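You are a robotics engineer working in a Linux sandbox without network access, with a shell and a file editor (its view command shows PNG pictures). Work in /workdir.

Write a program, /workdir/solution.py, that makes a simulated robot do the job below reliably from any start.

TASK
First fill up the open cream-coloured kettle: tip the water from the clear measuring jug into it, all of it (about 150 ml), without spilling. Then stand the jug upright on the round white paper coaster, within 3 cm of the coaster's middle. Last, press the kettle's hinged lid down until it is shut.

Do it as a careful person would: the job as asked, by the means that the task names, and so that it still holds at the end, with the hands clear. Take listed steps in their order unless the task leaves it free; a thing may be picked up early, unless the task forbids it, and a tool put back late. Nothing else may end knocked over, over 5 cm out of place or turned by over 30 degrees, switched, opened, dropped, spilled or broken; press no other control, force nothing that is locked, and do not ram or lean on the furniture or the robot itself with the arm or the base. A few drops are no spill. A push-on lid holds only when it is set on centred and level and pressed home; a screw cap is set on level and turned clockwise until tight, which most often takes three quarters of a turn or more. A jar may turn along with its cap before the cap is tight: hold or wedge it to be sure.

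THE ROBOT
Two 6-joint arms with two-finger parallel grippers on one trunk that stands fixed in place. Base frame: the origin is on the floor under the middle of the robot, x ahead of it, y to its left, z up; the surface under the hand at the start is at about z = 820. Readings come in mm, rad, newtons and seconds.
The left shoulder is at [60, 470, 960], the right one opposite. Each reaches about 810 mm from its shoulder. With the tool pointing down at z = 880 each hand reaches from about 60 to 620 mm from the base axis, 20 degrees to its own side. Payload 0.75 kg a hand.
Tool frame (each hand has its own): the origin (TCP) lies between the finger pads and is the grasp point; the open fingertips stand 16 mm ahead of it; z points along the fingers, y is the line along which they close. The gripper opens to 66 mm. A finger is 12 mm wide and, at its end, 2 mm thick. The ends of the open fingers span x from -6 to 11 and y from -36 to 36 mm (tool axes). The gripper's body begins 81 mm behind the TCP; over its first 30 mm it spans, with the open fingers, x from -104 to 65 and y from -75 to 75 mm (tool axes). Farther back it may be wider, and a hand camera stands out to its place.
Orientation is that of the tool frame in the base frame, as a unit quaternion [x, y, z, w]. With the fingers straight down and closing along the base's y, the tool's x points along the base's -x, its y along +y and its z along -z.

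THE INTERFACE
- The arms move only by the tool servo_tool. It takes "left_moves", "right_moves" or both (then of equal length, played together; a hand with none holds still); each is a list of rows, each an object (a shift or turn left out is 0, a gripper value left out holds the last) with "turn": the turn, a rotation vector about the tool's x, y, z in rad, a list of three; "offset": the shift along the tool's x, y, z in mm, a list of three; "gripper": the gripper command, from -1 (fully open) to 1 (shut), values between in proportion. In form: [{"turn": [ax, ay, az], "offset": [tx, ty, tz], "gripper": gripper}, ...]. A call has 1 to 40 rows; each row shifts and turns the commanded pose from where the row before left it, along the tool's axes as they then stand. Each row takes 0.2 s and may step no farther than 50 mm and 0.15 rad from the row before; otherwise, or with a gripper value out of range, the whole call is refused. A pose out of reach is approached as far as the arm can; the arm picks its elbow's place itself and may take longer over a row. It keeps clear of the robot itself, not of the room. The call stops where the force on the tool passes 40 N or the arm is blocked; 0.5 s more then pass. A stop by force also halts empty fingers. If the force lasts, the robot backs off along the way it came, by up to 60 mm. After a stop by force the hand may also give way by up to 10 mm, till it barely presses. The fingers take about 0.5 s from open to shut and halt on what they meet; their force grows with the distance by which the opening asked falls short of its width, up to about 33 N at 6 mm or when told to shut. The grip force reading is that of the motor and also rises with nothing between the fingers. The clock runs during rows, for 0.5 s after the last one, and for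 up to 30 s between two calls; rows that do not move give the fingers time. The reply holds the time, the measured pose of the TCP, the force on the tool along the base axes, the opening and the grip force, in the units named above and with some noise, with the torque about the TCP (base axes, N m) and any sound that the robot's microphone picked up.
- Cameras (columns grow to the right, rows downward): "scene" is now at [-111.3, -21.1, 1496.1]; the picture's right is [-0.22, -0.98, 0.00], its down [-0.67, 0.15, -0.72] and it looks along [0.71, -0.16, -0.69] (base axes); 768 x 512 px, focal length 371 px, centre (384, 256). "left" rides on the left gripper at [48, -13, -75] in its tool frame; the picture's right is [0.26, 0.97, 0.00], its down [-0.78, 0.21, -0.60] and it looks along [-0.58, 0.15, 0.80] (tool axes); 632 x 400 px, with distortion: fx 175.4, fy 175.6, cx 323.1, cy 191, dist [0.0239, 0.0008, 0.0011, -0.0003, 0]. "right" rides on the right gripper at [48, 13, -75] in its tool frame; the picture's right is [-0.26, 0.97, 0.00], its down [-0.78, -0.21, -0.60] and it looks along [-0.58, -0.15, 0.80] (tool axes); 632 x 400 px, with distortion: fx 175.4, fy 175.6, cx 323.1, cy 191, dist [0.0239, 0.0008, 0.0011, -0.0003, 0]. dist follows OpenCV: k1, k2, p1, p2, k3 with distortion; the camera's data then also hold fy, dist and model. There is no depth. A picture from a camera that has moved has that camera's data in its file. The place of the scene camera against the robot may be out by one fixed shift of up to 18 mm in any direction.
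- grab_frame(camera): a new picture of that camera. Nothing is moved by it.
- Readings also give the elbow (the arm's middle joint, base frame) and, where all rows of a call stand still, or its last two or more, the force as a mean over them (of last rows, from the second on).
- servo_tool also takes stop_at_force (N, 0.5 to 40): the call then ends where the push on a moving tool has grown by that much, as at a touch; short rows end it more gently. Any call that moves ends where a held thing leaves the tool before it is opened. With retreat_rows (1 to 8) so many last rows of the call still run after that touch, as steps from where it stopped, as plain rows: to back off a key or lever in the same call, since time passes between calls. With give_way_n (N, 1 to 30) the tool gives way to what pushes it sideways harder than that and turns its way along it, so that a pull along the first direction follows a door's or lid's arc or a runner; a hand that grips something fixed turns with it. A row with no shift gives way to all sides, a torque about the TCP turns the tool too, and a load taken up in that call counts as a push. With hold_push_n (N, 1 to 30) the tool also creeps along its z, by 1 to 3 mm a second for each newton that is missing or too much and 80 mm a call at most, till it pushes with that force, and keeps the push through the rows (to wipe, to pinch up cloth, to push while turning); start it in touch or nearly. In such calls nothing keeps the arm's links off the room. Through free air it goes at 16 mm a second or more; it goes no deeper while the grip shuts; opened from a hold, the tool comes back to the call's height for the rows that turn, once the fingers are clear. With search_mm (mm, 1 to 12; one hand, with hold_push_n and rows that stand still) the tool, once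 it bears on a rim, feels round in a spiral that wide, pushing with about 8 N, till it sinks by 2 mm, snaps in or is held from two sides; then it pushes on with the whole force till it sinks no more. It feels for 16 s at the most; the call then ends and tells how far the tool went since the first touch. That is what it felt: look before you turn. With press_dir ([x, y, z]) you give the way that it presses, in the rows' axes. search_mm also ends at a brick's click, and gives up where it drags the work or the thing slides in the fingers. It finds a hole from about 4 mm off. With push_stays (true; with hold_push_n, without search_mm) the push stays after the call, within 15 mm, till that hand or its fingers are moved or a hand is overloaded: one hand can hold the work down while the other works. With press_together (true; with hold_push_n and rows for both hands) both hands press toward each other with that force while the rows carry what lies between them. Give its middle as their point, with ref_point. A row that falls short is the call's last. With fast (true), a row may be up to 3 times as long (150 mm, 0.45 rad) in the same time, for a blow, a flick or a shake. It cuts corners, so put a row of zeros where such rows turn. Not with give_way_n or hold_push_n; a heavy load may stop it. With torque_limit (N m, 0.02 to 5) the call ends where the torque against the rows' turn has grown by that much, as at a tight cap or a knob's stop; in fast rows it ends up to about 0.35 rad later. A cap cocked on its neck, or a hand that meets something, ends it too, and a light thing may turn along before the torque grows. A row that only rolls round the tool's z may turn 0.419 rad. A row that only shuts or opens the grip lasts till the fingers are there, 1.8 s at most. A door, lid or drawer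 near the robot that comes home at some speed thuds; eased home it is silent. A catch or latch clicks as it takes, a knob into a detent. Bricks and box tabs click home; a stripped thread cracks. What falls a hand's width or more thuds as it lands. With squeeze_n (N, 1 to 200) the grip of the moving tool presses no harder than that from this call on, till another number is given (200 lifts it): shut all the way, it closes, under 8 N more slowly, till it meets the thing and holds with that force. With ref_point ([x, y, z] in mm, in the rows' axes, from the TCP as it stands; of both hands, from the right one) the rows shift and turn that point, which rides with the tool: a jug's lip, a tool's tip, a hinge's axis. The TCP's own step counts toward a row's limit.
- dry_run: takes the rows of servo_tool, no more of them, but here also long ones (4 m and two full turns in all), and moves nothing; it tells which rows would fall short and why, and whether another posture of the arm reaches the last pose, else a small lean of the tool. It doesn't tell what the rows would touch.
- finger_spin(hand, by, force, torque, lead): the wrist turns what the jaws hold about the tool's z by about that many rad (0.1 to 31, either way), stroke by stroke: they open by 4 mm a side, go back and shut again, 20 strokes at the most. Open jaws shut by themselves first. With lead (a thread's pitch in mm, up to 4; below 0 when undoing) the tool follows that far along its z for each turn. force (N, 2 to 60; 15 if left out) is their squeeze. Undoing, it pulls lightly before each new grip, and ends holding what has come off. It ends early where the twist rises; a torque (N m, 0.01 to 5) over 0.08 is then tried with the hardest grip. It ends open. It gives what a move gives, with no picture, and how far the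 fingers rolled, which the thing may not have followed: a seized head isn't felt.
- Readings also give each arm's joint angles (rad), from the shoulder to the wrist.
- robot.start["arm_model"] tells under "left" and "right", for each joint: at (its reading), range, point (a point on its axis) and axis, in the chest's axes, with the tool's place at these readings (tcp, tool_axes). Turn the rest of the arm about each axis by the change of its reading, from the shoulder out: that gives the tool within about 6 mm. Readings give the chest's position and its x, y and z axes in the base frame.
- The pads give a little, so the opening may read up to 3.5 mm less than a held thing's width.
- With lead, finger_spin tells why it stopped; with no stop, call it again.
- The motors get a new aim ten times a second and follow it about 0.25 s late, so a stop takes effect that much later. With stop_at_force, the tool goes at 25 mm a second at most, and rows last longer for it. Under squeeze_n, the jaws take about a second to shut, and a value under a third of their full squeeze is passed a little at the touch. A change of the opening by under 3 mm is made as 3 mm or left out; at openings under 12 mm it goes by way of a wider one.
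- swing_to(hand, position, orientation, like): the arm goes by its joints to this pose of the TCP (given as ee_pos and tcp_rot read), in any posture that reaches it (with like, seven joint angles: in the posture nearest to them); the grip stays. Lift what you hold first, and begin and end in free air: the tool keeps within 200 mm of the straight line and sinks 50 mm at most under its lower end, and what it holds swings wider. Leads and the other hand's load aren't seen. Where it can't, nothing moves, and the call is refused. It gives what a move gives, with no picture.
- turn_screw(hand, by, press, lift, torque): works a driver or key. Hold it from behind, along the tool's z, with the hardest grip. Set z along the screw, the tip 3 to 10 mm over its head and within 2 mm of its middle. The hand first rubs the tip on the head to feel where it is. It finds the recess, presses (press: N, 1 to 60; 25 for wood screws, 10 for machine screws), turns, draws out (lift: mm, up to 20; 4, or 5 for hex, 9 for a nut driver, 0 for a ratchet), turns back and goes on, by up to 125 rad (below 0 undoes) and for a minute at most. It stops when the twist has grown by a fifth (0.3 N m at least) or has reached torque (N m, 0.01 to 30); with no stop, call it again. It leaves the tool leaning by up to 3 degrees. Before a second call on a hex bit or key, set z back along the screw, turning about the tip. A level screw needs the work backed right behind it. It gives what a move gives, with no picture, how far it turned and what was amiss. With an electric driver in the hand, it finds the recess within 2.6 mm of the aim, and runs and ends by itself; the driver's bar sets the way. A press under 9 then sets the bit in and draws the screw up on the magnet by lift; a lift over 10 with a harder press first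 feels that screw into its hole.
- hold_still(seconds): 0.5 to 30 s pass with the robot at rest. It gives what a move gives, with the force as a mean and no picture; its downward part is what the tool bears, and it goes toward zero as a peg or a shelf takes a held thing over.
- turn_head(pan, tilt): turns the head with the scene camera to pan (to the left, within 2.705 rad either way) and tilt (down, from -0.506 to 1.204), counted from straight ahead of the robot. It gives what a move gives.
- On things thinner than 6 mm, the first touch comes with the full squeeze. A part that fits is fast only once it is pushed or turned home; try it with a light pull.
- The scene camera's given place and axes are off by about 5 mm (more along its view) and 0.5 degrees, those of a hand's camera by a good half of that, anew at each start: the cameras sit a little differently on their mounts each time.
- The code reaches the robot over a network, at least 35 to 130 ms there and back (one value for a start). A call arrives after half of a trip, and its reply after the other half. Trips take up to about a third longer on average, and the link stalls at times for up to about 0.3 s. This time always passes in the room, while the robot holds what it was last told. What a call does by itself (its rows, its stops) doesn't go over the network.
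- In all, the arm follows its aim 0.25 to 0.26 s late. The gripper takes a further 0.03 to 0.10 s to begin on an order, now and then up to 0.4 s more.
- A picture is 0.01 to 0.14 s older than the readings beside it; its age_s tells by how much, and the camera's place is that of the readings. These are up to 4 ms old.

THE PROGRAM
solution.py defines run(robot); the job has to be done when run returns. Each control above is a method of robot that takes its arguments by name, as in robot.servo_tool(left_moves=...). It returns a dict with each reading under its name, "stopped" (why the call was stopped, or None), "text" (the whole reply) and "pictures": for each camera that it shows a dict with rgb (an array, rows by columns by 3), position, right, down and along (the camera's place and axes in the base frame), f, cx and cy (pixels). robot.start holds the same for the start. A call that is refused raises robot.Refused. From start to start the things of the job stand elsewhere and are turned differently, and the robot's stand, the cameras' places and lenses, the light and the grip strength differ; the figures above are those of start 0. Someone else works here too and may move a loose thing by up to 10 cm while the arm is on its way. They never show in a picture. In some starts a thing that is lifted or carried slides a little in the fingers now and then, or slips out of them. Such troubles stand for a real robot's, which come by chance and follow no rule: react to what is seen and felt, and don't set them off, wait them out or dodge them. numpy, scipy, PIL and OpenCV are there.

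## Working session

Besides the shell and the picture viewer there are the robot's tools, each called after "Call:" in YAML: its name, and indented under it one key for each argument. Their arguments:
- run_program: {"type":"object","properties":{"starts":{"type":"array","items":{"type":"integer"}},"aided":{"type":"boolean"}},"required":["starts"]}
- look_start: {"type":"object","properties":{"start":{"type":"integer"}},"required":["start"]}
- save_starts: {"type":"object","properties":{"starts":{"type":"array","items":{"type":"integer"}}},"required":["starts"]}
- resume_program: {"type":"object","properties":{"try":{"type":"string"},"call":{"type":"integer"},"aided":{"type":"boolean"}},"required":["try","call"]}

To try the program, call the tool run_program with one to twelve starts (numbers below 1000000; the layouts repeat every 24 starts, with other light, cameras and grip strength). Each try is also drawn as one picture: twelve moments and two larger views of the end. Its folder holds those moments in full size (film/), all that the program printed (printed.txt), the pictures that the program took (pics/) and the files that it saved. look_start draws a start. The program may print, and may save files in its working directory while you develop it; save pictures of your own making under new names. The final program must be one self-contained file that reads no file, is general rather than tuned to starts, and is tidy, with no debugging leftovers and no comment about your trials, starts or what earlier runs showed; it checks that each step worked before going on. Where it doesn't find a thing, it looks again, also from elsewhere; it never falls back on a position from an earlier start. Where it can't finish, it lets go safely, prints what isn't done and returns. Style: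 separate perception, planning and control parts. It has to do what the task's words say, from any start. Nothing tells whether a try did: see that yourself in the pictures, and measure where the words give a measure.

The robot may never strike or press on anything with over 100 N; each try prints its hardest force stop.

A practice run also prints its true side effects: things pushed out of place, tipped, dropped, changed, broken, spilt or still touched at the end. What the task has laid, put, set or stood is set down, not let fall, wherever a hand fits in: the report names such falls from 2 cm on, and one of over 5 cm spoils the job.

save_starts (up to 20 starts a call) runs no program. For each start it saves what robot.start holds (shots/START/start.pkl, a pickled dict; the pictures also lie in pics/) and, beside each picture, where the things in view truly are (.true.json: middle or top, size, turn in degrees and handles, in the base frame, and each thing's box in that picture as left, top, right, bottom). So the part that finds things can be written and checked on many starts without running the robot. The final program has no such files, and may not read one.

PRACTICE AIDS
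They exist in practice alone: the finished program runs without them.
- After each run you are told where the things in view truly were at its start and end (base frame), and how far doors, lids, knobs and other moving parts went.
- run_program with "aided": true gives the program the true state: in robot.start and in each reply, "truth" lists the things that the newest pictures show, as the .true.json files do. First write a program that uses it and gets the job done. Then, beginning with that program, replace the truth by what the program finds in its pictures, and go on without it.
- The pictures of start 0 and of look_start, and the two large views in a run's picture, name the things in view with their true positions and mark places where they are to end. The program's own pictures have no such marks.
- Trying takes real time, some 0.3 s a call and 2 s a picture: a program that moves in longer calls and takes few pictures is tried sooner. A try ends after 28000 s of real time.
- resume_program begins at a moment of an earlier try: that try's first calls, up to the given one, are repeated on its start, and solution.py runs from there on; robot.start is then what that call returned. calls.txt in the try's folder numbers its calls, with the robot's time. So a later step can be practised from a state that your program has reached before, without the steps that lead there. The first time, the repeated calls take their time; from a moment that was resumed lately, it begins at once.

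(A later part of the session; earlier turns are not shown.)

Call:
run_program:
  starts: [384,385,386,387,388,389,390,391,392,393,394,395]

```text
start 384: the program ran to its end; ended at 184 s after 112 calls; force stops 0; side effects: none; picture: runs/053_start384/film.png
truly, at the start (base frame, mm): measuring jug middle [370.0, 144.0, 892.0], turned -90.0 degrees; kettle middle [475.0, -147.0, 918.0], turned 11.0 degrees; right coaster top [661.0, 212.0, 820.0], turned -172.0 degrees; kettle lid middle [496.0, -143.0, 1076.0], turned to 81.8 degrees (shut 0.0, open 82.0); make-up mirror arm middle [532.0, 632.0, 1380.0], turned to 60.0 degrees (shut 0.0, open 60.0); cleaning cloth middle [447.0, 348.0, 823.0], its own corners [[337.0, 463.0, 823.0], [331.0, 245.0, 823.0], [551.0, 238.0, 823.0], [557.0, 456.0, 823.0]], 100% lying open; mirror cloth middle [447.0, 608.0, 823.0], its own corners [[337.0, 723.0, 823.0], [330.0, 506.0, 823.0], [550.0, 498.0, 823.0], [557.0, 715.0, 823.0]], 100% lying open; mug middle [630.0, 440.0, 867.0], turned -20.0 degrees
truly, at the end (base frame, mm): measuring jug middle [655.0, 192.0, 893.0], turned -87.0 degrees; kettle middle [475.0, -147.0, 918.0], turned 11.0 degrees; right coaster top [662.0, 212.0, 820.0], turned -172.0 degrees; kettle lid middle [447.0, -152.0, 1019.0], turned to -0.0 degrees (shut 0.0, open 82.0); make-up mirror arm middle [532.0, 632.0, 1380.0], turned to 60.0 degrees (shut 0.0, open 60.0); cleaning cloth middle [447.0, 348.0, 823.0], its own corners [[337.0, 463.0, 823.0], [331.0, 245.0, 823.0], [551.0, 238.0, 823.0], [557.0, 456.0, 823.0]], 100% lying open; mirror cloth middle [447.0, 608.0, 823.0], its own corners [[337.0, 723.0, 823.0], [330.0, 506.0, 823.0], [550.0, 498.0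, 823.0], [557.0, 715.0, 823.0]], 100% lying open; mug middle [630.0, 440.0, 867.0], turned -20.0 degrees
truly, parts that move: kettle lid turns from 0 (shut) to 82 (open) degrees: 81.8 at the start, -0 to 81.8 on the way, -0 at the end; make-up mirror arm turns from 0 (shut) to 60 (open) degrees: 60 at the start, 60 to 60 on the way, 60 at the end; top linen drawer slides from 0 (shut) to 360 (open) mm: 0 at the start, 0 to 0 on the way, 0 at the end; make-up mirror turns from 0 (shut) to 35 (open) degrees: -0 at the start, -0 to -0 on the way, -0 at the end; small spray bottle trigger turns from 0 (shut) to 20 (open) degrees: -0 at the start, -0 to -0 on the way, -0 at the end; kettle switch turns from 0 (shut) to 14 (open) degrees: 0 at the start, 0 to 0 on the way, 0 at the end
Done: fill the kettle
Done: stand the jug on the coaster
Done: shut the lid
Done: see that the jug is still on the coaster

start 385: the program ran to its end; ended at 195 s after 107 calls; force stops 0; side effects: none; picture: runs/053_start385/film.png
truly, at the start (base frame, mm): measuring jug middle [467.0, 21.0, 892.0], turned -90.0 degrees; kettle middle [489.0, -226.0, 918.0], turned 104.0 degrees; right coaster top [716.0, 202.0, 820.0], turned -161.0 degrees; kettle lid middle [483.0, -205.0, 1076.0], turned to 81.8 degrees (shut 0.0, open 82.0); mirror cloth middle [447.0, 558.0, 823.0], its own corners [[337.0, 673.0, 823.0], [330.0, 456.0, 823.0], [550.0, 448.0, 823.0], [557.0, 665.0, 823.0]], 100% lying open; cleaning cloth middle [447.0, 298.0, 823.0], its own corners [[337.0, 413.0, 823.0], [331.0, 195.0, 823.0], [551.0, 188.0, 823.0], [557.0, 406.0, 823.0]], 100% lying open; mug middle [630.0, 390.0, 867.0], turned -20.0 degrees
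truly, at the end (base frame, mm): measuring jug middle [710.0, 190.0, 893.0], turned -142.0 degrees; kettle middle [489.0, -226.0, 918.0], turned 104.0 degrees; kettle lid middle [496.0, -253.0, 1019.0], turned to -0.0 degrees (shut 0.0, open 82.0); mirror cloth middle [447.0, 558.0, 823.0], its own corners [[337.0, 673.0, 823.0], [330.0, 456.0, 823.0], [550.0, 448.0, 823.0], [557.0, 665.0, 823.0]], 100% lying open; cleaning cloth middle [447.0, 298.0, 823.0], its own corners [[337.0, 413.0, 823.0], [331.0, 195.0, 823.0], [551.0, 188.0, 823.0], [557.0, 406.0, 823.0]], 100% lying open; mug middle [630.0, 390.0, 867.0], turned -20.0 degrees
truly, parts that move: kettle lid turns from 0 (shut) to 82 (open) degrees: 81.8 at the start, -0 to 81.8 on the way, -0 at the end; kettle switch turns from 0 (shut) to 14 (open) degrees: 0 at the start, 0 to 0 on the way, 0 at the end; make-up mirror arm turns from 0 (shut) to 60 (open) degrees: 60 at the start, 60 to 60 on the way, 60 at the end; make-up mirror turns from 0 (shut) to 35 (open) degrees: -0 at the start, -0 to -0 on the way, -0 at the end; top linen drawer slides from 0 (shut) to 360 (open) mm: 0 at the start, 0 to 0 on the way, 0 at the end; small spray bottle trigger turns from 0 (shut) to 20 (open) degrees: -0 at the start, -0 to -0 on the way, -0 at the end; hair dryer switch slides from 0 (shut) to 16 (open) mm: -0 at the start, -0 to -0 on the way, -0 at the end
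Done: fill the kettle
Done: stand the jug on the coaster
Done: shut the lid
Done: see that the jug is still on the coaster

start 386: the program ran to its end; ended at 142 s after 77 calls; force stops 0; side effects: none; picture: runs/053_start386/film.png
truly, at the start (base frame, mm): measuring jug middle [270.0, 165.0, 892.0], turned -90.0 degrees; kettle middle [377.0, -82.0, 918.0], turned 19.0 degrees; right coaster top [479.0, 226.0, 820.0], turned 112.0 degrees; kettle lid middle [397.0, -74.0, 1076.0], turned to 81.8 degrees (shut 0.0, open 82.0); make-up mirror arm middle [432.0, 682.0, 1380.0], turned to 60.0 degrees (shut 0.0, open 60.0); cleaning cloth middle [347.0, 398.0, 823.0], its own corners [[237.0, 513.0, 823.0], [231.0, 295.0, 823.0], [451.0, 288.0, 823.0], [457.0, 506.0, 823.0]], 100% lying open; mug middle [530.0, 490.0, 867.0], turned -20.0 degrees; mirror cloth middle [347.0, 658.0, 823.0], its own corners [[237.0, 773.0, 823.0], [230.0, 556.0, 823.0], [450.0, 548.0, 823.0], [457.0, 765.0, 823.0]], 100% lying open; spent reed middle [650.0, -452.0, 917.0], turned -90.0 degrees
truly, at the end (base frame, mm): measuring jug middle [476.0, 224.0, 893.0], turned 180.0 degrees; kettle middle [377.0, -82.0, 918.0], turned 19.0 degrees; right coaster top [479.0, 226.0, 820.0], turned 113.0 degrees; kettle lid middle [350.0, -90.0, 1019.0], turned to -0.0 degrees (shut 0.0, open 82.0); make-up mirror arm middle [432.0, 682.0, 1380.0], turned to 60.0 degrees (shut 0.0, open 60.0); cleaning cloth middle [347.0, 398.0, 823.0], its own corners [[237.0, 513.0, 823.0], [231.0, 295.0, 823.0], [451.0, 288.0, 823.0], [457.0, 506.0, 823.0]], 100% lying open; mug middle [530.0, 490.0, 867.0], turned -20.0 degrees; mirror cloth middle [347.0, 658.0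, 823.0], its own corners [[237.0, 773.0, 823.0], [230.0, 556.0, 823.0], [450.0, 548.0, 823.0], [457.0, 765.0, 823.0]], 100% lying open; spent reed middle [650.0, -452.0, 917.0], turned -90.0 degrees
truly, parts that move: kettle lid turns from 0 (shut) to 82 (open) degrees: 81.8 at the start, -0 to 81.8 on the way, -0 at the end; make-up mirror arm turns from 0 (shut) to 60 (open) degrees: 60 at the start, 60 to 60 on the way, 60 at the end; kettle switch turns from 0 (shut) to 14 (open) degrees: 0 at the start, 0 to 0 on the way, 0 at the end; hair dryer switch slides from 0 (shut) to 16 (open) mm: -0 at the start, -0 to -0 on the way, -0 at the end; top linen drawer slides from 0 (shut) to 360 (open) mm: 0 at the start, 0 to 0 on the way, 0 at the end; make-up mirror turns from 0 (shut) to 35 (open) degrees: -0 at the start, -0 to -0 on the way, -0 at the end; small spray bottle trigger turns from 0 (shut) to 20 (open) degrees: -0 at the start, -0 to -0 on the way, -0 at the end
Done: fill the kettle
Done: stand the jug on the coaster
Done: shut the lid
Done: see that the jug is still on the coaster

start 387: the program ran to its end; ended at 147 s after 78 calls; force stops 0; side effects: none; picture: runs/053_start387/film.png
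truly, at the start (base frame, mm): measuring jug middle [337.0, 170.0, 892.0], turned -90.0 degrees; kettle middle [377.0, -73.0, 918.0], turned -72.0 degrees; right coaster top [585.0, 259.0, 820.0], turned 146.0 degrees; kettle lid middle [384.0, -93.0, 1076.0], turned to 81.8 degrees (shut 0.0, open 82.0); make-up mirror arm middle [432.0, 682.0, 1380.0], turned to 60.0 degrees (shut 0.0, open 60.0); cleaning cloth middle [347.0, 398.0, 823.0], its own corners [[237.0, 513.0, 823.0], [231.0, 295.0, 823.0], [451.0, 288.0, 823.0], [457.0, 506.0, 823.0]], 100% lying open; mug middle [530.0, 490.0, 867.0], turned -20.0 degrees; mirror cloth middle [347.0, 658.0, 823.0], its own corners [[237.0, 773.0, 823.0], [230.0, 556.0, 823.0], [450.0, 548.0, 823.0], [457.0, 765.0, 823.0]], 100% lying open; make-up mirror middle [483.0, 652.0, 1480.0], turned to -0.0 degrees (shut 0.0, open 35.0); spent reed middle [650.0, -452.0, 917.0], turned -90.0 degrees
truly, at the end (base frame, mm): measuring jug middle [584.0, 257.0, 893.0], turned -160.0 degrees; kettle middle [377.0, -73.0, 918.0], turned -72.0 degrees; kettle lid middle [369.0, -46.0, 1019.0], turned to -0.0 degrees (shut 0.0, open 82.0); make-up mirror arm middle [432.0, 682.0, 1380.0], turned to 60.0 degrees (shut 0.0, open 60.0); cleaning cloth middle [347.0, 398.0, 823.0], its own corners [[237.0, 513.0, 823.0], [231.0, 295.0, 823.0], [451.0, 288.0, 823.0], [457.0, 506.0, 823.0]], 100% lying open; mug middle [530.0, 490.0, 867.0], turned -20.0 degrees; mirror cloth middle [347.0, 658.0, 823.0], its own corners [[237.0, 773.0, 823.0], [230.0, 556.0, 823.0], [450.0, 548.0, 823.0], [457.0, 765.0, 823.0]], 100% lying open; make-up mirror middle [483.0, 652.0, 1480.0], turned to -0.0 degrees (shut 0.0, open 35.0); spent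 reed middle [650.0, -452.0, 917.0], turned -90.0 degrees
truly, parts that move: kettle lid turns from 0 (shut) to 82 (open) degrees: 81.8 at the start, -0 to 81.8 on the way, -0 at the end; make-up mirror arm turns from 0 (shut) to 60 (open) degrees: 60 at the start, 60 to 60 on the way, 60 at the end; make-up mirror turns from 0 (shut) to 35 (open) degrees: -0 at the start, -0 to -0 on the way, -0 at the end; kettle switch turns from 0 (shut) to 14 (open) degrees: 0 at the start, 0 to 0 on the way, 0 at the end; top linen drawer slides from 0 (shut) to 360 (open) mm: 0 at the start, 0 to 0 on the way, 0 at the end; small spray bottle trigger turns from 0 (shut) to 20 (open) degrees: -0 at the start, -0 to -0 on the way, -0 at the end; hair dryer switch slides from 0 (shut) to 16 (open) mm: -0 at the start, -0 to -0 on the way, -0 at the end
Done: fill the kettle
Done: stand the jug on the coaster
Done: shut the lid
Done: see that the jug is still on the coaster

start 388: the program ran to its end; ended at 212 s after 113 calls; force stops 0; side effects: none; picture: runs/053_start388/film.png
truly, at the start (base frame, mm): measuring jug middle [361.0, 112.0, 892.0], turned -90.0 degrees; kettle middle [407.0, -145.0, 918.0], turned 44.0 degrees; right coaster top [662.0, 180.0, 820.0], turned -148.0 degrees; kettle lid middle [422.0, -130.0, 1076.0], turned to 81.8 degrees (shut 0.0, open 82.0); cleaning cloth middle [447.0, 348.0, 823.0], its own corners [[337.0, 463.0, 823.0], [331.0, 245.0, 823.0], [551.0, 238.0, 823.0], [557.0, 456.0, 823.0]], 100% lying open; mirror cloth middle [447.0, 608.0, 823.0], its own corners [[337.0, 723.0, 823.0], [330.0, 506.0, 823.0], [550.0, 498.0, 823.0], [557.0, 715.0, 823.0]], 100% lying open; mug middle [630.0, 440.0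, 867.0], turned -20.0 degrees
truly, at the end (base frame, mm): measuring jug middle [667.0, 170.0, 893.0], turned -98.0 degrees; kettle middle [407.0, -145.0, 918.0], turned 44.0 degrees; right coaster top [662.0, 180.0, 820.0], turned -148.0 degrees; kettle lid middle [386.0, -164.0, 1019.0], turned to -0.0 degrees (shut 0.0, open 82.0); cleaning cloth middle [447.0, 348.0, 823.0], its own corners [[337.0, 463.0, 823.0], [331.0, 245.0, 823.0], [551.0, 238.0, 823.0], [557.0, 456.0, 823.0]], 100% lying open; mirror cloth middle [447.0, 608.0, 823.0], its own corners [[337.0, 723.0, 823.0], [330.0, 506.0, 823.0], [550.0, 498.0, 823.0], [557.0, 715.0, 823.0]], 100% lying open; mug middle [630.0, 440.0, 867.0], turned -20.0 degrees
truly, parts that move: kettle lid turns from 0 (shut) to 82 (open) degrees: 81.8 at the start, -0 to 81.8 on the way, -0 at the end; kettle switch turns from 0 (shut) to 14 (open) degrees: 0 at the start, 0 to 0 on the way, 0 at the end; make-up mirror arm turns from 0 (shut) to 60 (open) degrees: 60 at the start, 60 to 60 on the way, 60 at the end; make-up mirror turns from 0 (shut) to 35 (open) degrees: -0 at the start, -0 to -0 on the way, -0 at the end; top linen drawer slides from 0 (shut) to 360 (open) mm: 0 at the start, 0 to 0 on the way, 0 at the end; small spray bottle trigger turns from 0 (shut) to 20 (open) degrees: -0 at the start, -0 to -0 on the way, -0 at the end
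Done: fill the kettle
Done: stand the jug on the coaster
Done: shut the lid
Done: see that the jug is still on the coaster

start 389: the program ran to its end; ended at 235 s after 141 calls; force stops 0; side effects: none; picture: runs/053_start389/film.png
truly, at the start (base frame, mm): measuring jug middle [379.0, 81.0, 892.0], turned -90.0 degrees; kettle middle [390.0, -161.0, 918.0], turned -64.0 degrees; right coaster top [596.0, 175.0, 820.0], turned 179.0 degrees; kettle lid middle [400.0, -180.0, 1076.0], turned to 81.8 degrees (shut 0.0, open 82.0); mirror cloth middle [397.0, 558.0, 823.0], its own corners [[287.0, 673.0, 823.0], [280.0, 456.0, 823.0], [500.0, 448.0, 823.0], [507.0, 665.0, 823.0]], 100% lying open; cleaning cloth middle [397.0, 298.0, 823.0], its own corners [[287.0, 413.0, 823.0], [281.0, 195.0, 823.0], [501.0, 188.0, 823.0], [507.0, 406.0, 823.0]], 100% lying open; kettle switch middle [314.0, -225.0, 842.0], turned to 0.0 degrees (shut 0.0, open 14.0); mug middle [580.0, 390.0, 867.0], turned -20.0 degrees
truly, at the end (base frame, mm): measuring jug middle [586.0, 177.0, 893.0], turned 131.0 degrees; kettle middle [390.0, -161.0, 918.0], turned -64.0 degrees; kettle lid middle [378.0, -136.0, 1019.0], turned to -0.0 degrees (shut 0.0, open 82.0); make-up mirror arm middle [482.0, 582.0, 1380.0], turned to 60.0 degrees (shut 0.0, open 60.0); mirror cloth middle [397.0, 558.0, 823.0], its own corners [[287.0, 673.0, 823.0], [280.0, 456.0, 823.0], [500.0, 448.0, 823.0], [507.0, 665.0, 823.0]], 100% lying open; kettle switch middle [314.0, -225.0, 842.0], turned to 0.0 degrees (shut 0.0, open 14.0); cleaning cloth middle [397.0, 298.0, 823.0], its own corners [[287.0, 413.0, 823.0], [281.0, 195.0, 823.0], [501.0, 188.0, 823.0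], [507.0, 406.0, 823.0]], 100% lying open; make-up mirror middle [533.0, 552.0, 1480.0], turned to -0.0 degrees (shut 0.0, open 35.0); mug middle [580.0, 390.0, 867.0], turned -20.0 degrees
truly, parts that move: kettle lid turns from 0 (shut) to 82 (open) degrees: 81.8 at the start, -0 to 81.8 on the way, -0 at the end; kettle switch turns from 0 (shut) to 14 (open) degrees: 0 at the start, 0 to 0 on the way, 0 at the end; top linen drawer slides from 0 (shut) to 360 (open) mm: 0 at the start, 0 to 0 on the way, 0 at the end; make-up mirror arm turns from 0 (shut) to 60 (open) degrees: 60 at the start, 60 to 60 on the way, 60 at the end; make-up mirror turns from 0 (shut) to 35 (open) degrees: -0 at the start, -0 to -0 on the way, -0 at the end
Done: fill the kettle
Done: stand the jug on the coaster
Done: shut the lid
Done: see that the jug is still on the coaster

start 390: the program ran to its end; ended at 198 s after 113 calls; force stops 0; side effects: none; picture: runs/053_start390/film.png
truly, at the start (base frame, mm): measuring jug middle [423.0, 180.0, 892.0], turned -90.0 degrees; kettle middle [373.0, -79.0, 918.0], turned -47.0 degrees; right coaster top [594.0, 316.0, 820.0], turned 2.0 degrees; kettle lid middle [388.0, -94.0, 1076.0], turned to 81.8 degrees (shut 0.0, open 82.0); cleaning cloth middle [397.0, 398.0, 823.0], its own corners [[287.0, 513.0, 823.0], [281.0, 295.0, 823.0], [501.0, 288.0, 823.0], [507.0, 506.0, 823.0]], 100% lying open; mirror cloth middle [397.0, 658.0, 823.0], its own corners [[287.0, 773.0, 823.0], [280.0, 556.0, 823.0], [500.0, 548.0, 823.0], [507.0, 765.0, 823.0]], 100% lying open; mug middle [580.0, 490.0, 867.0], turned -20.0 degrees; kettle switch middle [319.0, -163.0, 842.0], turned to 0.0 degrees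 (shut 0.0, open 14.0)
truly, at the end (base frame, mm): measuring jug middle [590.0, 314.0, 893.0], turned -171.0 degrees; kettle middle [373.0, -79.0, 918.0], turned -47.0 degrees; right coaster top [594.0, 316.0, 820.0], turned 2.0 degrees; kettle lid middle [354.0, -58.0, 1019.0], turned to -0.0 degrees (shut 0.0, open 82.0); cleaning cloth middle [397.0, 398.0, 823.0], its own corners [[287.0, 513.0, 823.0], [281.0, 295.0, 823.0], [501.0, 288.0, 823.0], [507.0, 506.0, 823.0]], 100% lying open; mirror cloth middle [397.0, 658.0, 823.0], its own corners [[287.0, 773.0, 823.0], [280.0, 556.0, 823.0], [500.0, 548.0, 823.0], [507.0, 765.0, 823.0]], 100% lying open; mug middle [580.0, 490.0, 867.0], turned -20.0 degrees; kettle switch middle [319.0, -163.0, 842.0], turned to 0.0 degrees (shut 0.0, open 14.0)
truly, parts that move: kettle lid turns from 0 (shut) to 82 (open) degrees: 81.8 at the start, -0 to 81.8 on the way, -0 at the end; kettle switch turns from 0 (shut) to 14 (open) degrees: 0 at the start, 0 to 0 on the way, 0 at the end; top linen drawer slides from 0 (shut) to 360 (open) mm: 0 at the start, 0 to 0 on the way, 0 at the end; small spray bottle trigger turns from 0 (shut) to 20 (open) degrees: -0 at the start, -0 to -0 on the way, -0 at the end; make-up mirror turns from 0 (shut) to 35 (open) degrees: -0 at the start, -0 to -0 on the way, -0 at the end; hair dryer switch slides from 0 (shut) to 16 (open) mm: -0 at the start, -0 to -0 on the way, -0 at the end
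Done: fill the kettle
Done: stand the jug on the coaster
Done: shut the lid
Done: see that the jug is still on the coaster

start 391: the program ran to its end; ended at 177 s after 112 calls; force stops 0; side effects: none; picture: runs/053_start391/film.png
truly, at the start (base frame, mm): measuring jug middle [325.0, 31.0, 892.0], turned -90.0 degrees; kettle middle [516.0, -170.0, 918.0], turned 3.0 degrees; right coaster top [571.0, 193.0, 820.0], turned 81.0 degrees; kettle lid middle [538.0, -169.0, 1076.0], turned to 81.8 degrees (shut 0.0, open 82.0); mirror cloth middle [397.0, 558.0, 823.0], its own corners [[287.0, 673.0, 823.0], [280.0, 456.0, 823.0], [500.0, 448.0, 823.0], [507.0, 665.0, 823.0]], 100% lying open; cleaning cloth middle [397.0, 298.0, 823.0], its own corners [[287.0, 413.0, 823.0], [281.0, 195.0, 823.0], [501.0, 188.0, 823.0], [507.0, 406.0, 823.0]], 100% lying open; mug middle [580.0, 390.0, 867.0], turned -20.0 degrees
truly, at the end (base frame, mm): measuring jug middle [569.0, 183.0, 893.0], turned -100.0 degrees; kettle middle [516.0, -170.0, 918.0], turned 3.0 degrees; right coaster top [571.0, 193.0, 820.0], turned 81.0 degrees; kettle lid middle [488.0, -171.0, 1019.0], turned to -0.0 degrees (shut 0.0, open 82.0); mirror cloth middle [397.0, 558.0, 823.0], its own corners [[287.0, 673.0, 823.0], [280.0, 456.0, 823.0], [500.0, 448.0, 823.0], [507.0, 665.0, 823.0]], 100% lying open; cleaning cloth middle [397.0, 298.0, 823.0], its own corners [[287.0, 413.0, 823.0], [281.0, 195.0, 823.0], [501.0, 188.0, 823.0], [507.0, 406.0, 823.0]], 100% lying open; mug middle [580.0, 390.0, 867.0], turned -20.0 degrees
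truly, parts that move: kettle lid turns from 0 (shut) to 82 (open) degrees: 81.8 at the start, -0 to 81.8 on the way, -0 at the end; make-up mirror arm turns from 0 (shut) to 60 (open) degrees: 60 at the start, 60 to 60 on the way, 60 at the end; make-up mirror turns from 0 (shut) to 35 (open) degrees: -0 at the start, -0 to -0 on the way, -0 at the end; small spray bottle trigger turns from 0 (shut) to 20 (open) degrees: -0 at the start, -0 to -0 on the way, -0 at the end; hair dryer switch slides from 0 (shut) to 16 (open) mm: -0 at the start, -0 to -0 on the way, -0 at the end; top linen drawer slides from 0 (shut) to 360 (open) mm: 0 at the start, 0 to 0 on the way, 0 at the end; kettle switch turns from 0 (shut) to 14 (open) degrees: 0 at the start, 0 to 0 on the way, 0 at the end
Done: fill the kettle
Done: stand the jug on the coaster
Done: shut the lid
Done: see that the jug is still on the coaster

start 392: the program ran to its end; ended at 235 s after 136 calls; force stops 0; side effects: none; picture: runs/053_start392/film.png
truly, at the start (base frame, mm): measuring jug middle [329.0, 121.0, 892.0], turned -90.0 degrees; kettle middle [447.0, -123.0, 918.0], turned -105.0 degrees; right coaster top [542.0, 169.0, 820.0], turned -179.0 degrees; kettle lid middle [441.0, -144.0, 1076.0], turned to 81.8 degrees (shut 0.0, open 82.0); cleaning cloth middle [397.0, 348.0, 823.0], its own corners [[287.0, 463.0, 823.0], [281.0, 245.0, 823.0], [501.0, 238.0, 823.0], [507.0, 456.0, 823.0]], 100% lying open; mirror cloth middle [397.0, 608.0, 823.0], its own corners [[287.0, 723.0, 823.0], [280.0, 506.0, 823.0], [500.0, 498.0, 823.0], [507.0, 715.0, 823.0]], 100% lying open; mug middle [580.0, 440.0, 867.0], turned -20.0 degrees
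truly, at the end (base frame, mm): measuring jug middle [531.0, 164.0, 893.0], turned 179.0 degrees; kettle middle [447.0, -123.0, 918.0], turned -105.0 degrees; kettle lid middle [455.0, -96.0, 1019.0], turned to -0.0 degrees (shut 0.0, open 82.0); cleaning cloth middle [397.0, 348.0, 823.0], its own corners [[287.0, 463.0, 823.0], [281.0, 245.0, 823.0], [501.0, 238.0, 823.0], [507.0, 456.0, 823.0]], 100% lying open; mirror cloth middle [397.0, 608.0, 823.0], its own corners [[287.0, 723.0, 823.0], [280.0, 506.0, 823.0], [500.0, 498.0, 823.0], [507.0, 715.0, 823.0]], 100% lying open; mug middle [580.0, 440.0, 867.0], turned -20.0 degrees
truly, parts that move: kettle lid turns from 0 (shut) to 82 (open) degrees: 81.8 at the start, -0 to 81.8 on the way, -0 at the end; kettle switch turns from 0 (shut) to 14 (open) degrees: 0 at the start, 0 to 0 on the way, 0 at the end; top linen drawer slides from 0 (shut) to 360 (open) mm: 0 at the start, 0 to 0 on the way, 0 at the end; make-up mirror arm turns from 0 (shut) to 60 (open) degrees: 60 at the start, 60 to 60 on the way, 60 at the end; make-up mirror turns from 0 (shut) to 35 (open) degrees: -0 at the start, -0 to -0 on the way, -0 at the end; hair dryer switch slides from 0 (shut) to 16 (open) mm: -0 at the start, -0 to -0 on the way, -0 at the end
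Done: fill the kettle
Done: stand the jug on the coaster
Done: shut the lid
Done: see that the jug is still on the coaster

start 393: the program ran to its end; ended at 145 s after 81 calls; force stops 0; side effects: none; picture: runs/053_start393/film.png
truly, at the start (base frame, mm): measuring jug middle [404.0, 164.0, 892.0], turned -90.0 degrees; kettle middle [342.0, -118.0, 918.0], turned -50.0 degrees; right coaster top [566.0, 258.0, 820.0], turned 165.0 degrees; kettle lid middle [357.0, -134.0, 1076.0], turned to 81.8 degrees (shut 0.0, open 82.0); cleaning cloth middle [347.0, 398.0, 823.0], its own corners [[237.0, 513.0, 823.0], [231.0, 295.0, 823.0], [451.0, 288.0, 823.0], [457.0, 506.0, 823.0]], 100% lying open; mug middle [530.0, 490.0, 867.0], turned -20.0 degrees; mirror cloth middle [347.0, 658.0, 823.0], its own corners [[237.0, 773.0, 823.0], [230.0, 556.0, 823.0], [450.0, 548.0, 823.0], [457.0, 765.0, 823.0]], 100% lying open; kettle switch middle [284.0, -199.0, 842.0], turned to 0.0 degrees (shut 0.0, open 14.0); spent reed middle [650.0, -452.0, 917.0], turned -90.0 degrees
truly, at the end (base frame, mm): measuring jug middle [561.0, 252.0, 893.0], turned -169.0 degrees; kettle middle [342.0, -118.0, 918.0], turned -50.0 degrees; kettle lid middle [325.0, -96.0, 1019.0], turned to -0.0 degrees (shut 0.0, open 82.0); cleaning cloth middle [347.0, 398.0, 823.0], its own corners [[237.0, 513.0, 823.0], [231.0, 295.0, 823.0], [451.0, 288.0, 823.0], [457.0, 506.0, 823.0]], 100% lying open; mug middle [530.0, 490.0, 867.0], turned -20.0 degrees; mirror cloth middle [347.0, 658.0, 823.0], its own corners [[237.0, 773.0, 823.0], [230.0, 556.0, 823.0], [450.0, 548.0, 823.0], [457.0, 765.0, 823.0]], 100% lying open; spent reed middle [650.0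, -452.0, 917.0], turned -90.0 degrees; kettle switch middle [284.0, -199.0, 842.0], turned to 0.0 degrees (shut 0.0, open 14.0)
truly, parts that move: kettle lid turns from 0 (shut) to 82 (open) degrees: 81.8 at the start, -0 to 81.8 on the way, -0 at the end; kettle switch turns from 0 (shut) to 14 (open) degrees: 0 at the start, 0 to 0 on the way, 0 at the end; small spray bottle trigger turns from 0 (shut) to 20 (open) degrees: -0 at the start, -0 to -0 on the way, -0 at the end; top linen drawer slides from 0 (shut) to 360 (open) mm: 0 at the start, 0 to 0 on the way, 0 at the end; hair dryer switch slides from 0 (shut) to 16 (open) mm: -0 at the start, -0 to -0 on the way, -0 at the end
Done: fill the kettle
Done: stand the jug on the coaster
Done: shut the lid
Done: see that the jug is still on the coaster

start 394: the program ran to its end; ended at 179 s after 110 calls; force stops 0; side effects: none; picture: runs/053_start394/film.png
truly, at the start (base frame, mm): measuring jug middle [407.0, 104.0, 892.0], turned -90.0 degrees; kettle middle [493.0, -148.0, 918.0], turned 0.0 degrees; kettle lid middle [515.0, -147.0, 1076.0], turned to 81.8 degrees (shut 0.0, open 82.0); make-up mirror arm middle [532.0, 632.0, 1380.0], turned to 60.0 degrees (shut 0.0, open 60.0); cleaning cloth middle [447.0, 348.0, 823.0], its own corners [[337.0, 463.0, 823.0], [331.0, 245.0, 823.0], [551.0, 238.0, 823.0], [557.0, 456.0, 823.0]], 100% lying open; mirror cloth middle [447.0, 608.0, 823.0], its own corners [[337.0, 723.0, 823.0], [330.0, 506.0, 823.0], [550.0, 498.0, 823.0], [557.0, 715.0, 823.0]], 100% lying open; mug middle [630.0, 440.0, 867.0], turned -20.0 degrees; kettle switch middle [518.0, -244.0, 842.0], turned to 0.0 degrees (shut 0.0, open 14.0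); make-up mirror middle [583.0, 602.0, 1480.0], turned to -0.0 degrees (shut 0.0, open 35.0)
truly, at the end (base frame, mm): measuring jug middle [557.0, 165.0, 893.0], turned -99.0 degrees; kettle middle [493.0, -148.0, 918.0], turned 0.0 degrees; kettle lid middle [465.0, -147.0, 1019.0], turned to -0.0 degrees (shut 0.0, open 82.0); make-up mirror arm middle [532.0, 632.0, 1380.0], turned to 60.0 degrees (shut 0.0, open 60.0); cleaning cloth middle [447.0, 348.0, 823.0], its own corners [[337.0, 463.0, 823.0], [331.0, 245.0, 823.0], [551.0, 238.0, 823.0], [557.0, 456.0, 823.0]], 100% lying open; mirror cloth middle [447.0, 608.0, 823.0], its own corners [[337.0, 723.0, 823.0], [330.0, 506.0, 823.0], [550.0, 498.0, 823.0], [557.0, 715.0, 823.0]], 100% lying open; mug middle [630.0, 440.0, 867.0], turned -20.0 degrees
truly, parts that move: kettle lid turns from 0 (shut) to 82 (open) degrees: 81.8 at the start, -0 to 81.8 on the way, -0 at the end; make-up mirror arm turns from 0 (shut) to 60 (open) degrees: 60 at the start, 60 to 60 on the way, 60 at the end; kettle switch turns from 0 (shut) to 14 (open) degrees: 0 at the start, 0 to 0 on the way, 0 at the end; make-up mirror turns from 0 (shut) to 35 (open) degrees: -0 at the start, -0 to -0 on the way, -0 at the end; top linen drawer slides from 0 (shut) to 360 (open) mm: 0 at the start, 0 to 0 on the way, 0 at the end; small spray bottle trigger turns from 0 (shut) to 20 (open) degrees: -0 at the start, -0 to -0 on the way, -0 at the end
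Done: fill the kettle
Done: stand the jug on the coaster
Done: shut the lid
Done: see that the jug is still on the coaster

start 395: the program ran to its end; ended at 357 s after 214 calls; force stops 0; side effects: none; picture: runs/053_start395/film.png
truly, at the start (base frame, mm): measuring jug middle [285.0, 65.0, 892.0], turned -90.0 degrees; kettle middle [306.0, -190.0, 918.0], turned -5.0 degrees; right coaster top [555.0, 167.0, 820.0], turned 98.0 degrees; kettle lid middle [328.0, -191.0, 1076.0], turned to 81.8 degrees (shut 0.0, open 82.0); mirror cloth middle [347.0, 558.0, 823.0], its own corners [[237.0, 673.0, 823.0], [230.0, 456.0, 823.0], [450.0, 447.0, 823.0], [457.0, 665.0, 823.0]], 100% lying open; mug middle [530.0, 390.0, 867.0], turned -20.0 degrees; cleaning cloth middle [347.0, 298.0, 823.0], its own corners [[237.0, 413.0, 823.0], [231.0, 195.0, 823.0], [451.0, 188.0, 823.0], [457.0, 405.0, 823.0]], 100% lying open; kettle switch middle [322.0, -288.0, 842.0], turned to 0.0 degrees (shut 0.0, open 14.0)
truly, at the end (base frame, mm): measuring jug middle [548.0, 165.0, 893.0], turned -170.0 degrees; kettle middle [306.0, -190.0, 918.0], turned -5.0 degrees; kettle lid middle [278.0, -187.0, 1019.0], turned to -0.0 degrees (shut 0.0, open 82.0); mirror cloth middle [347.0, 558.0, 823.0], its own corners [[237.0, 673.0, 823.0], [230.0, 456.0, 823.0], [450.0, 447.0, 823.0], [457.0, 665.0, 823.0]], 100% lying open; cleaning cloth middle [347.0, 298.0, 823.0], its own corners [[237.0, 413.0, 823.0], [231.0, 195.0, 823.0], [451.0, 188.0, 823.0], [457.0, 405.0, 823.0]], 100% lying open; mug middle [530.0, 390.0, 867.0], turned -20.0 degrees; kettle switch middle [322.0, -288.0, 842.0], turned to 0.0 degrees (shut 0.0, open 14.0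)
truly, parts that move: kettle lid turns from 0 (shut) to 82 (open) degrees: 81.8 at the start, -0 to 81.8 on the way, -0 at the end; kettle switch turns from 0 (shut) to 14 (open) degrees: 0 at the start, 0 to 0 on the way, 0 at the end; top linen drawer slides from 0 (shut) to 360 (open) mm: 0 at the start, 0 to 0 on the way, 0 at the end; make-up mirror arm turns from 0 (shut) to 60 (open) degrees: 60 at the start, 60 to 60 on the way, 60 at the end; make-up mirror turns from 0 (shut) to 35 (open) degrees: -0 at the start, -0 to -0 on the way, -0 at the end; small spray bottle trigger turns from 0 (shut) to 20 (open) degrees: -0 at the start, -0 to -0 on the way, -0 at the end
Done: fill the kettle
Done: stand the jug on the coaster
Done: shut the lid
Done: see that the jug is still on the coaster
```

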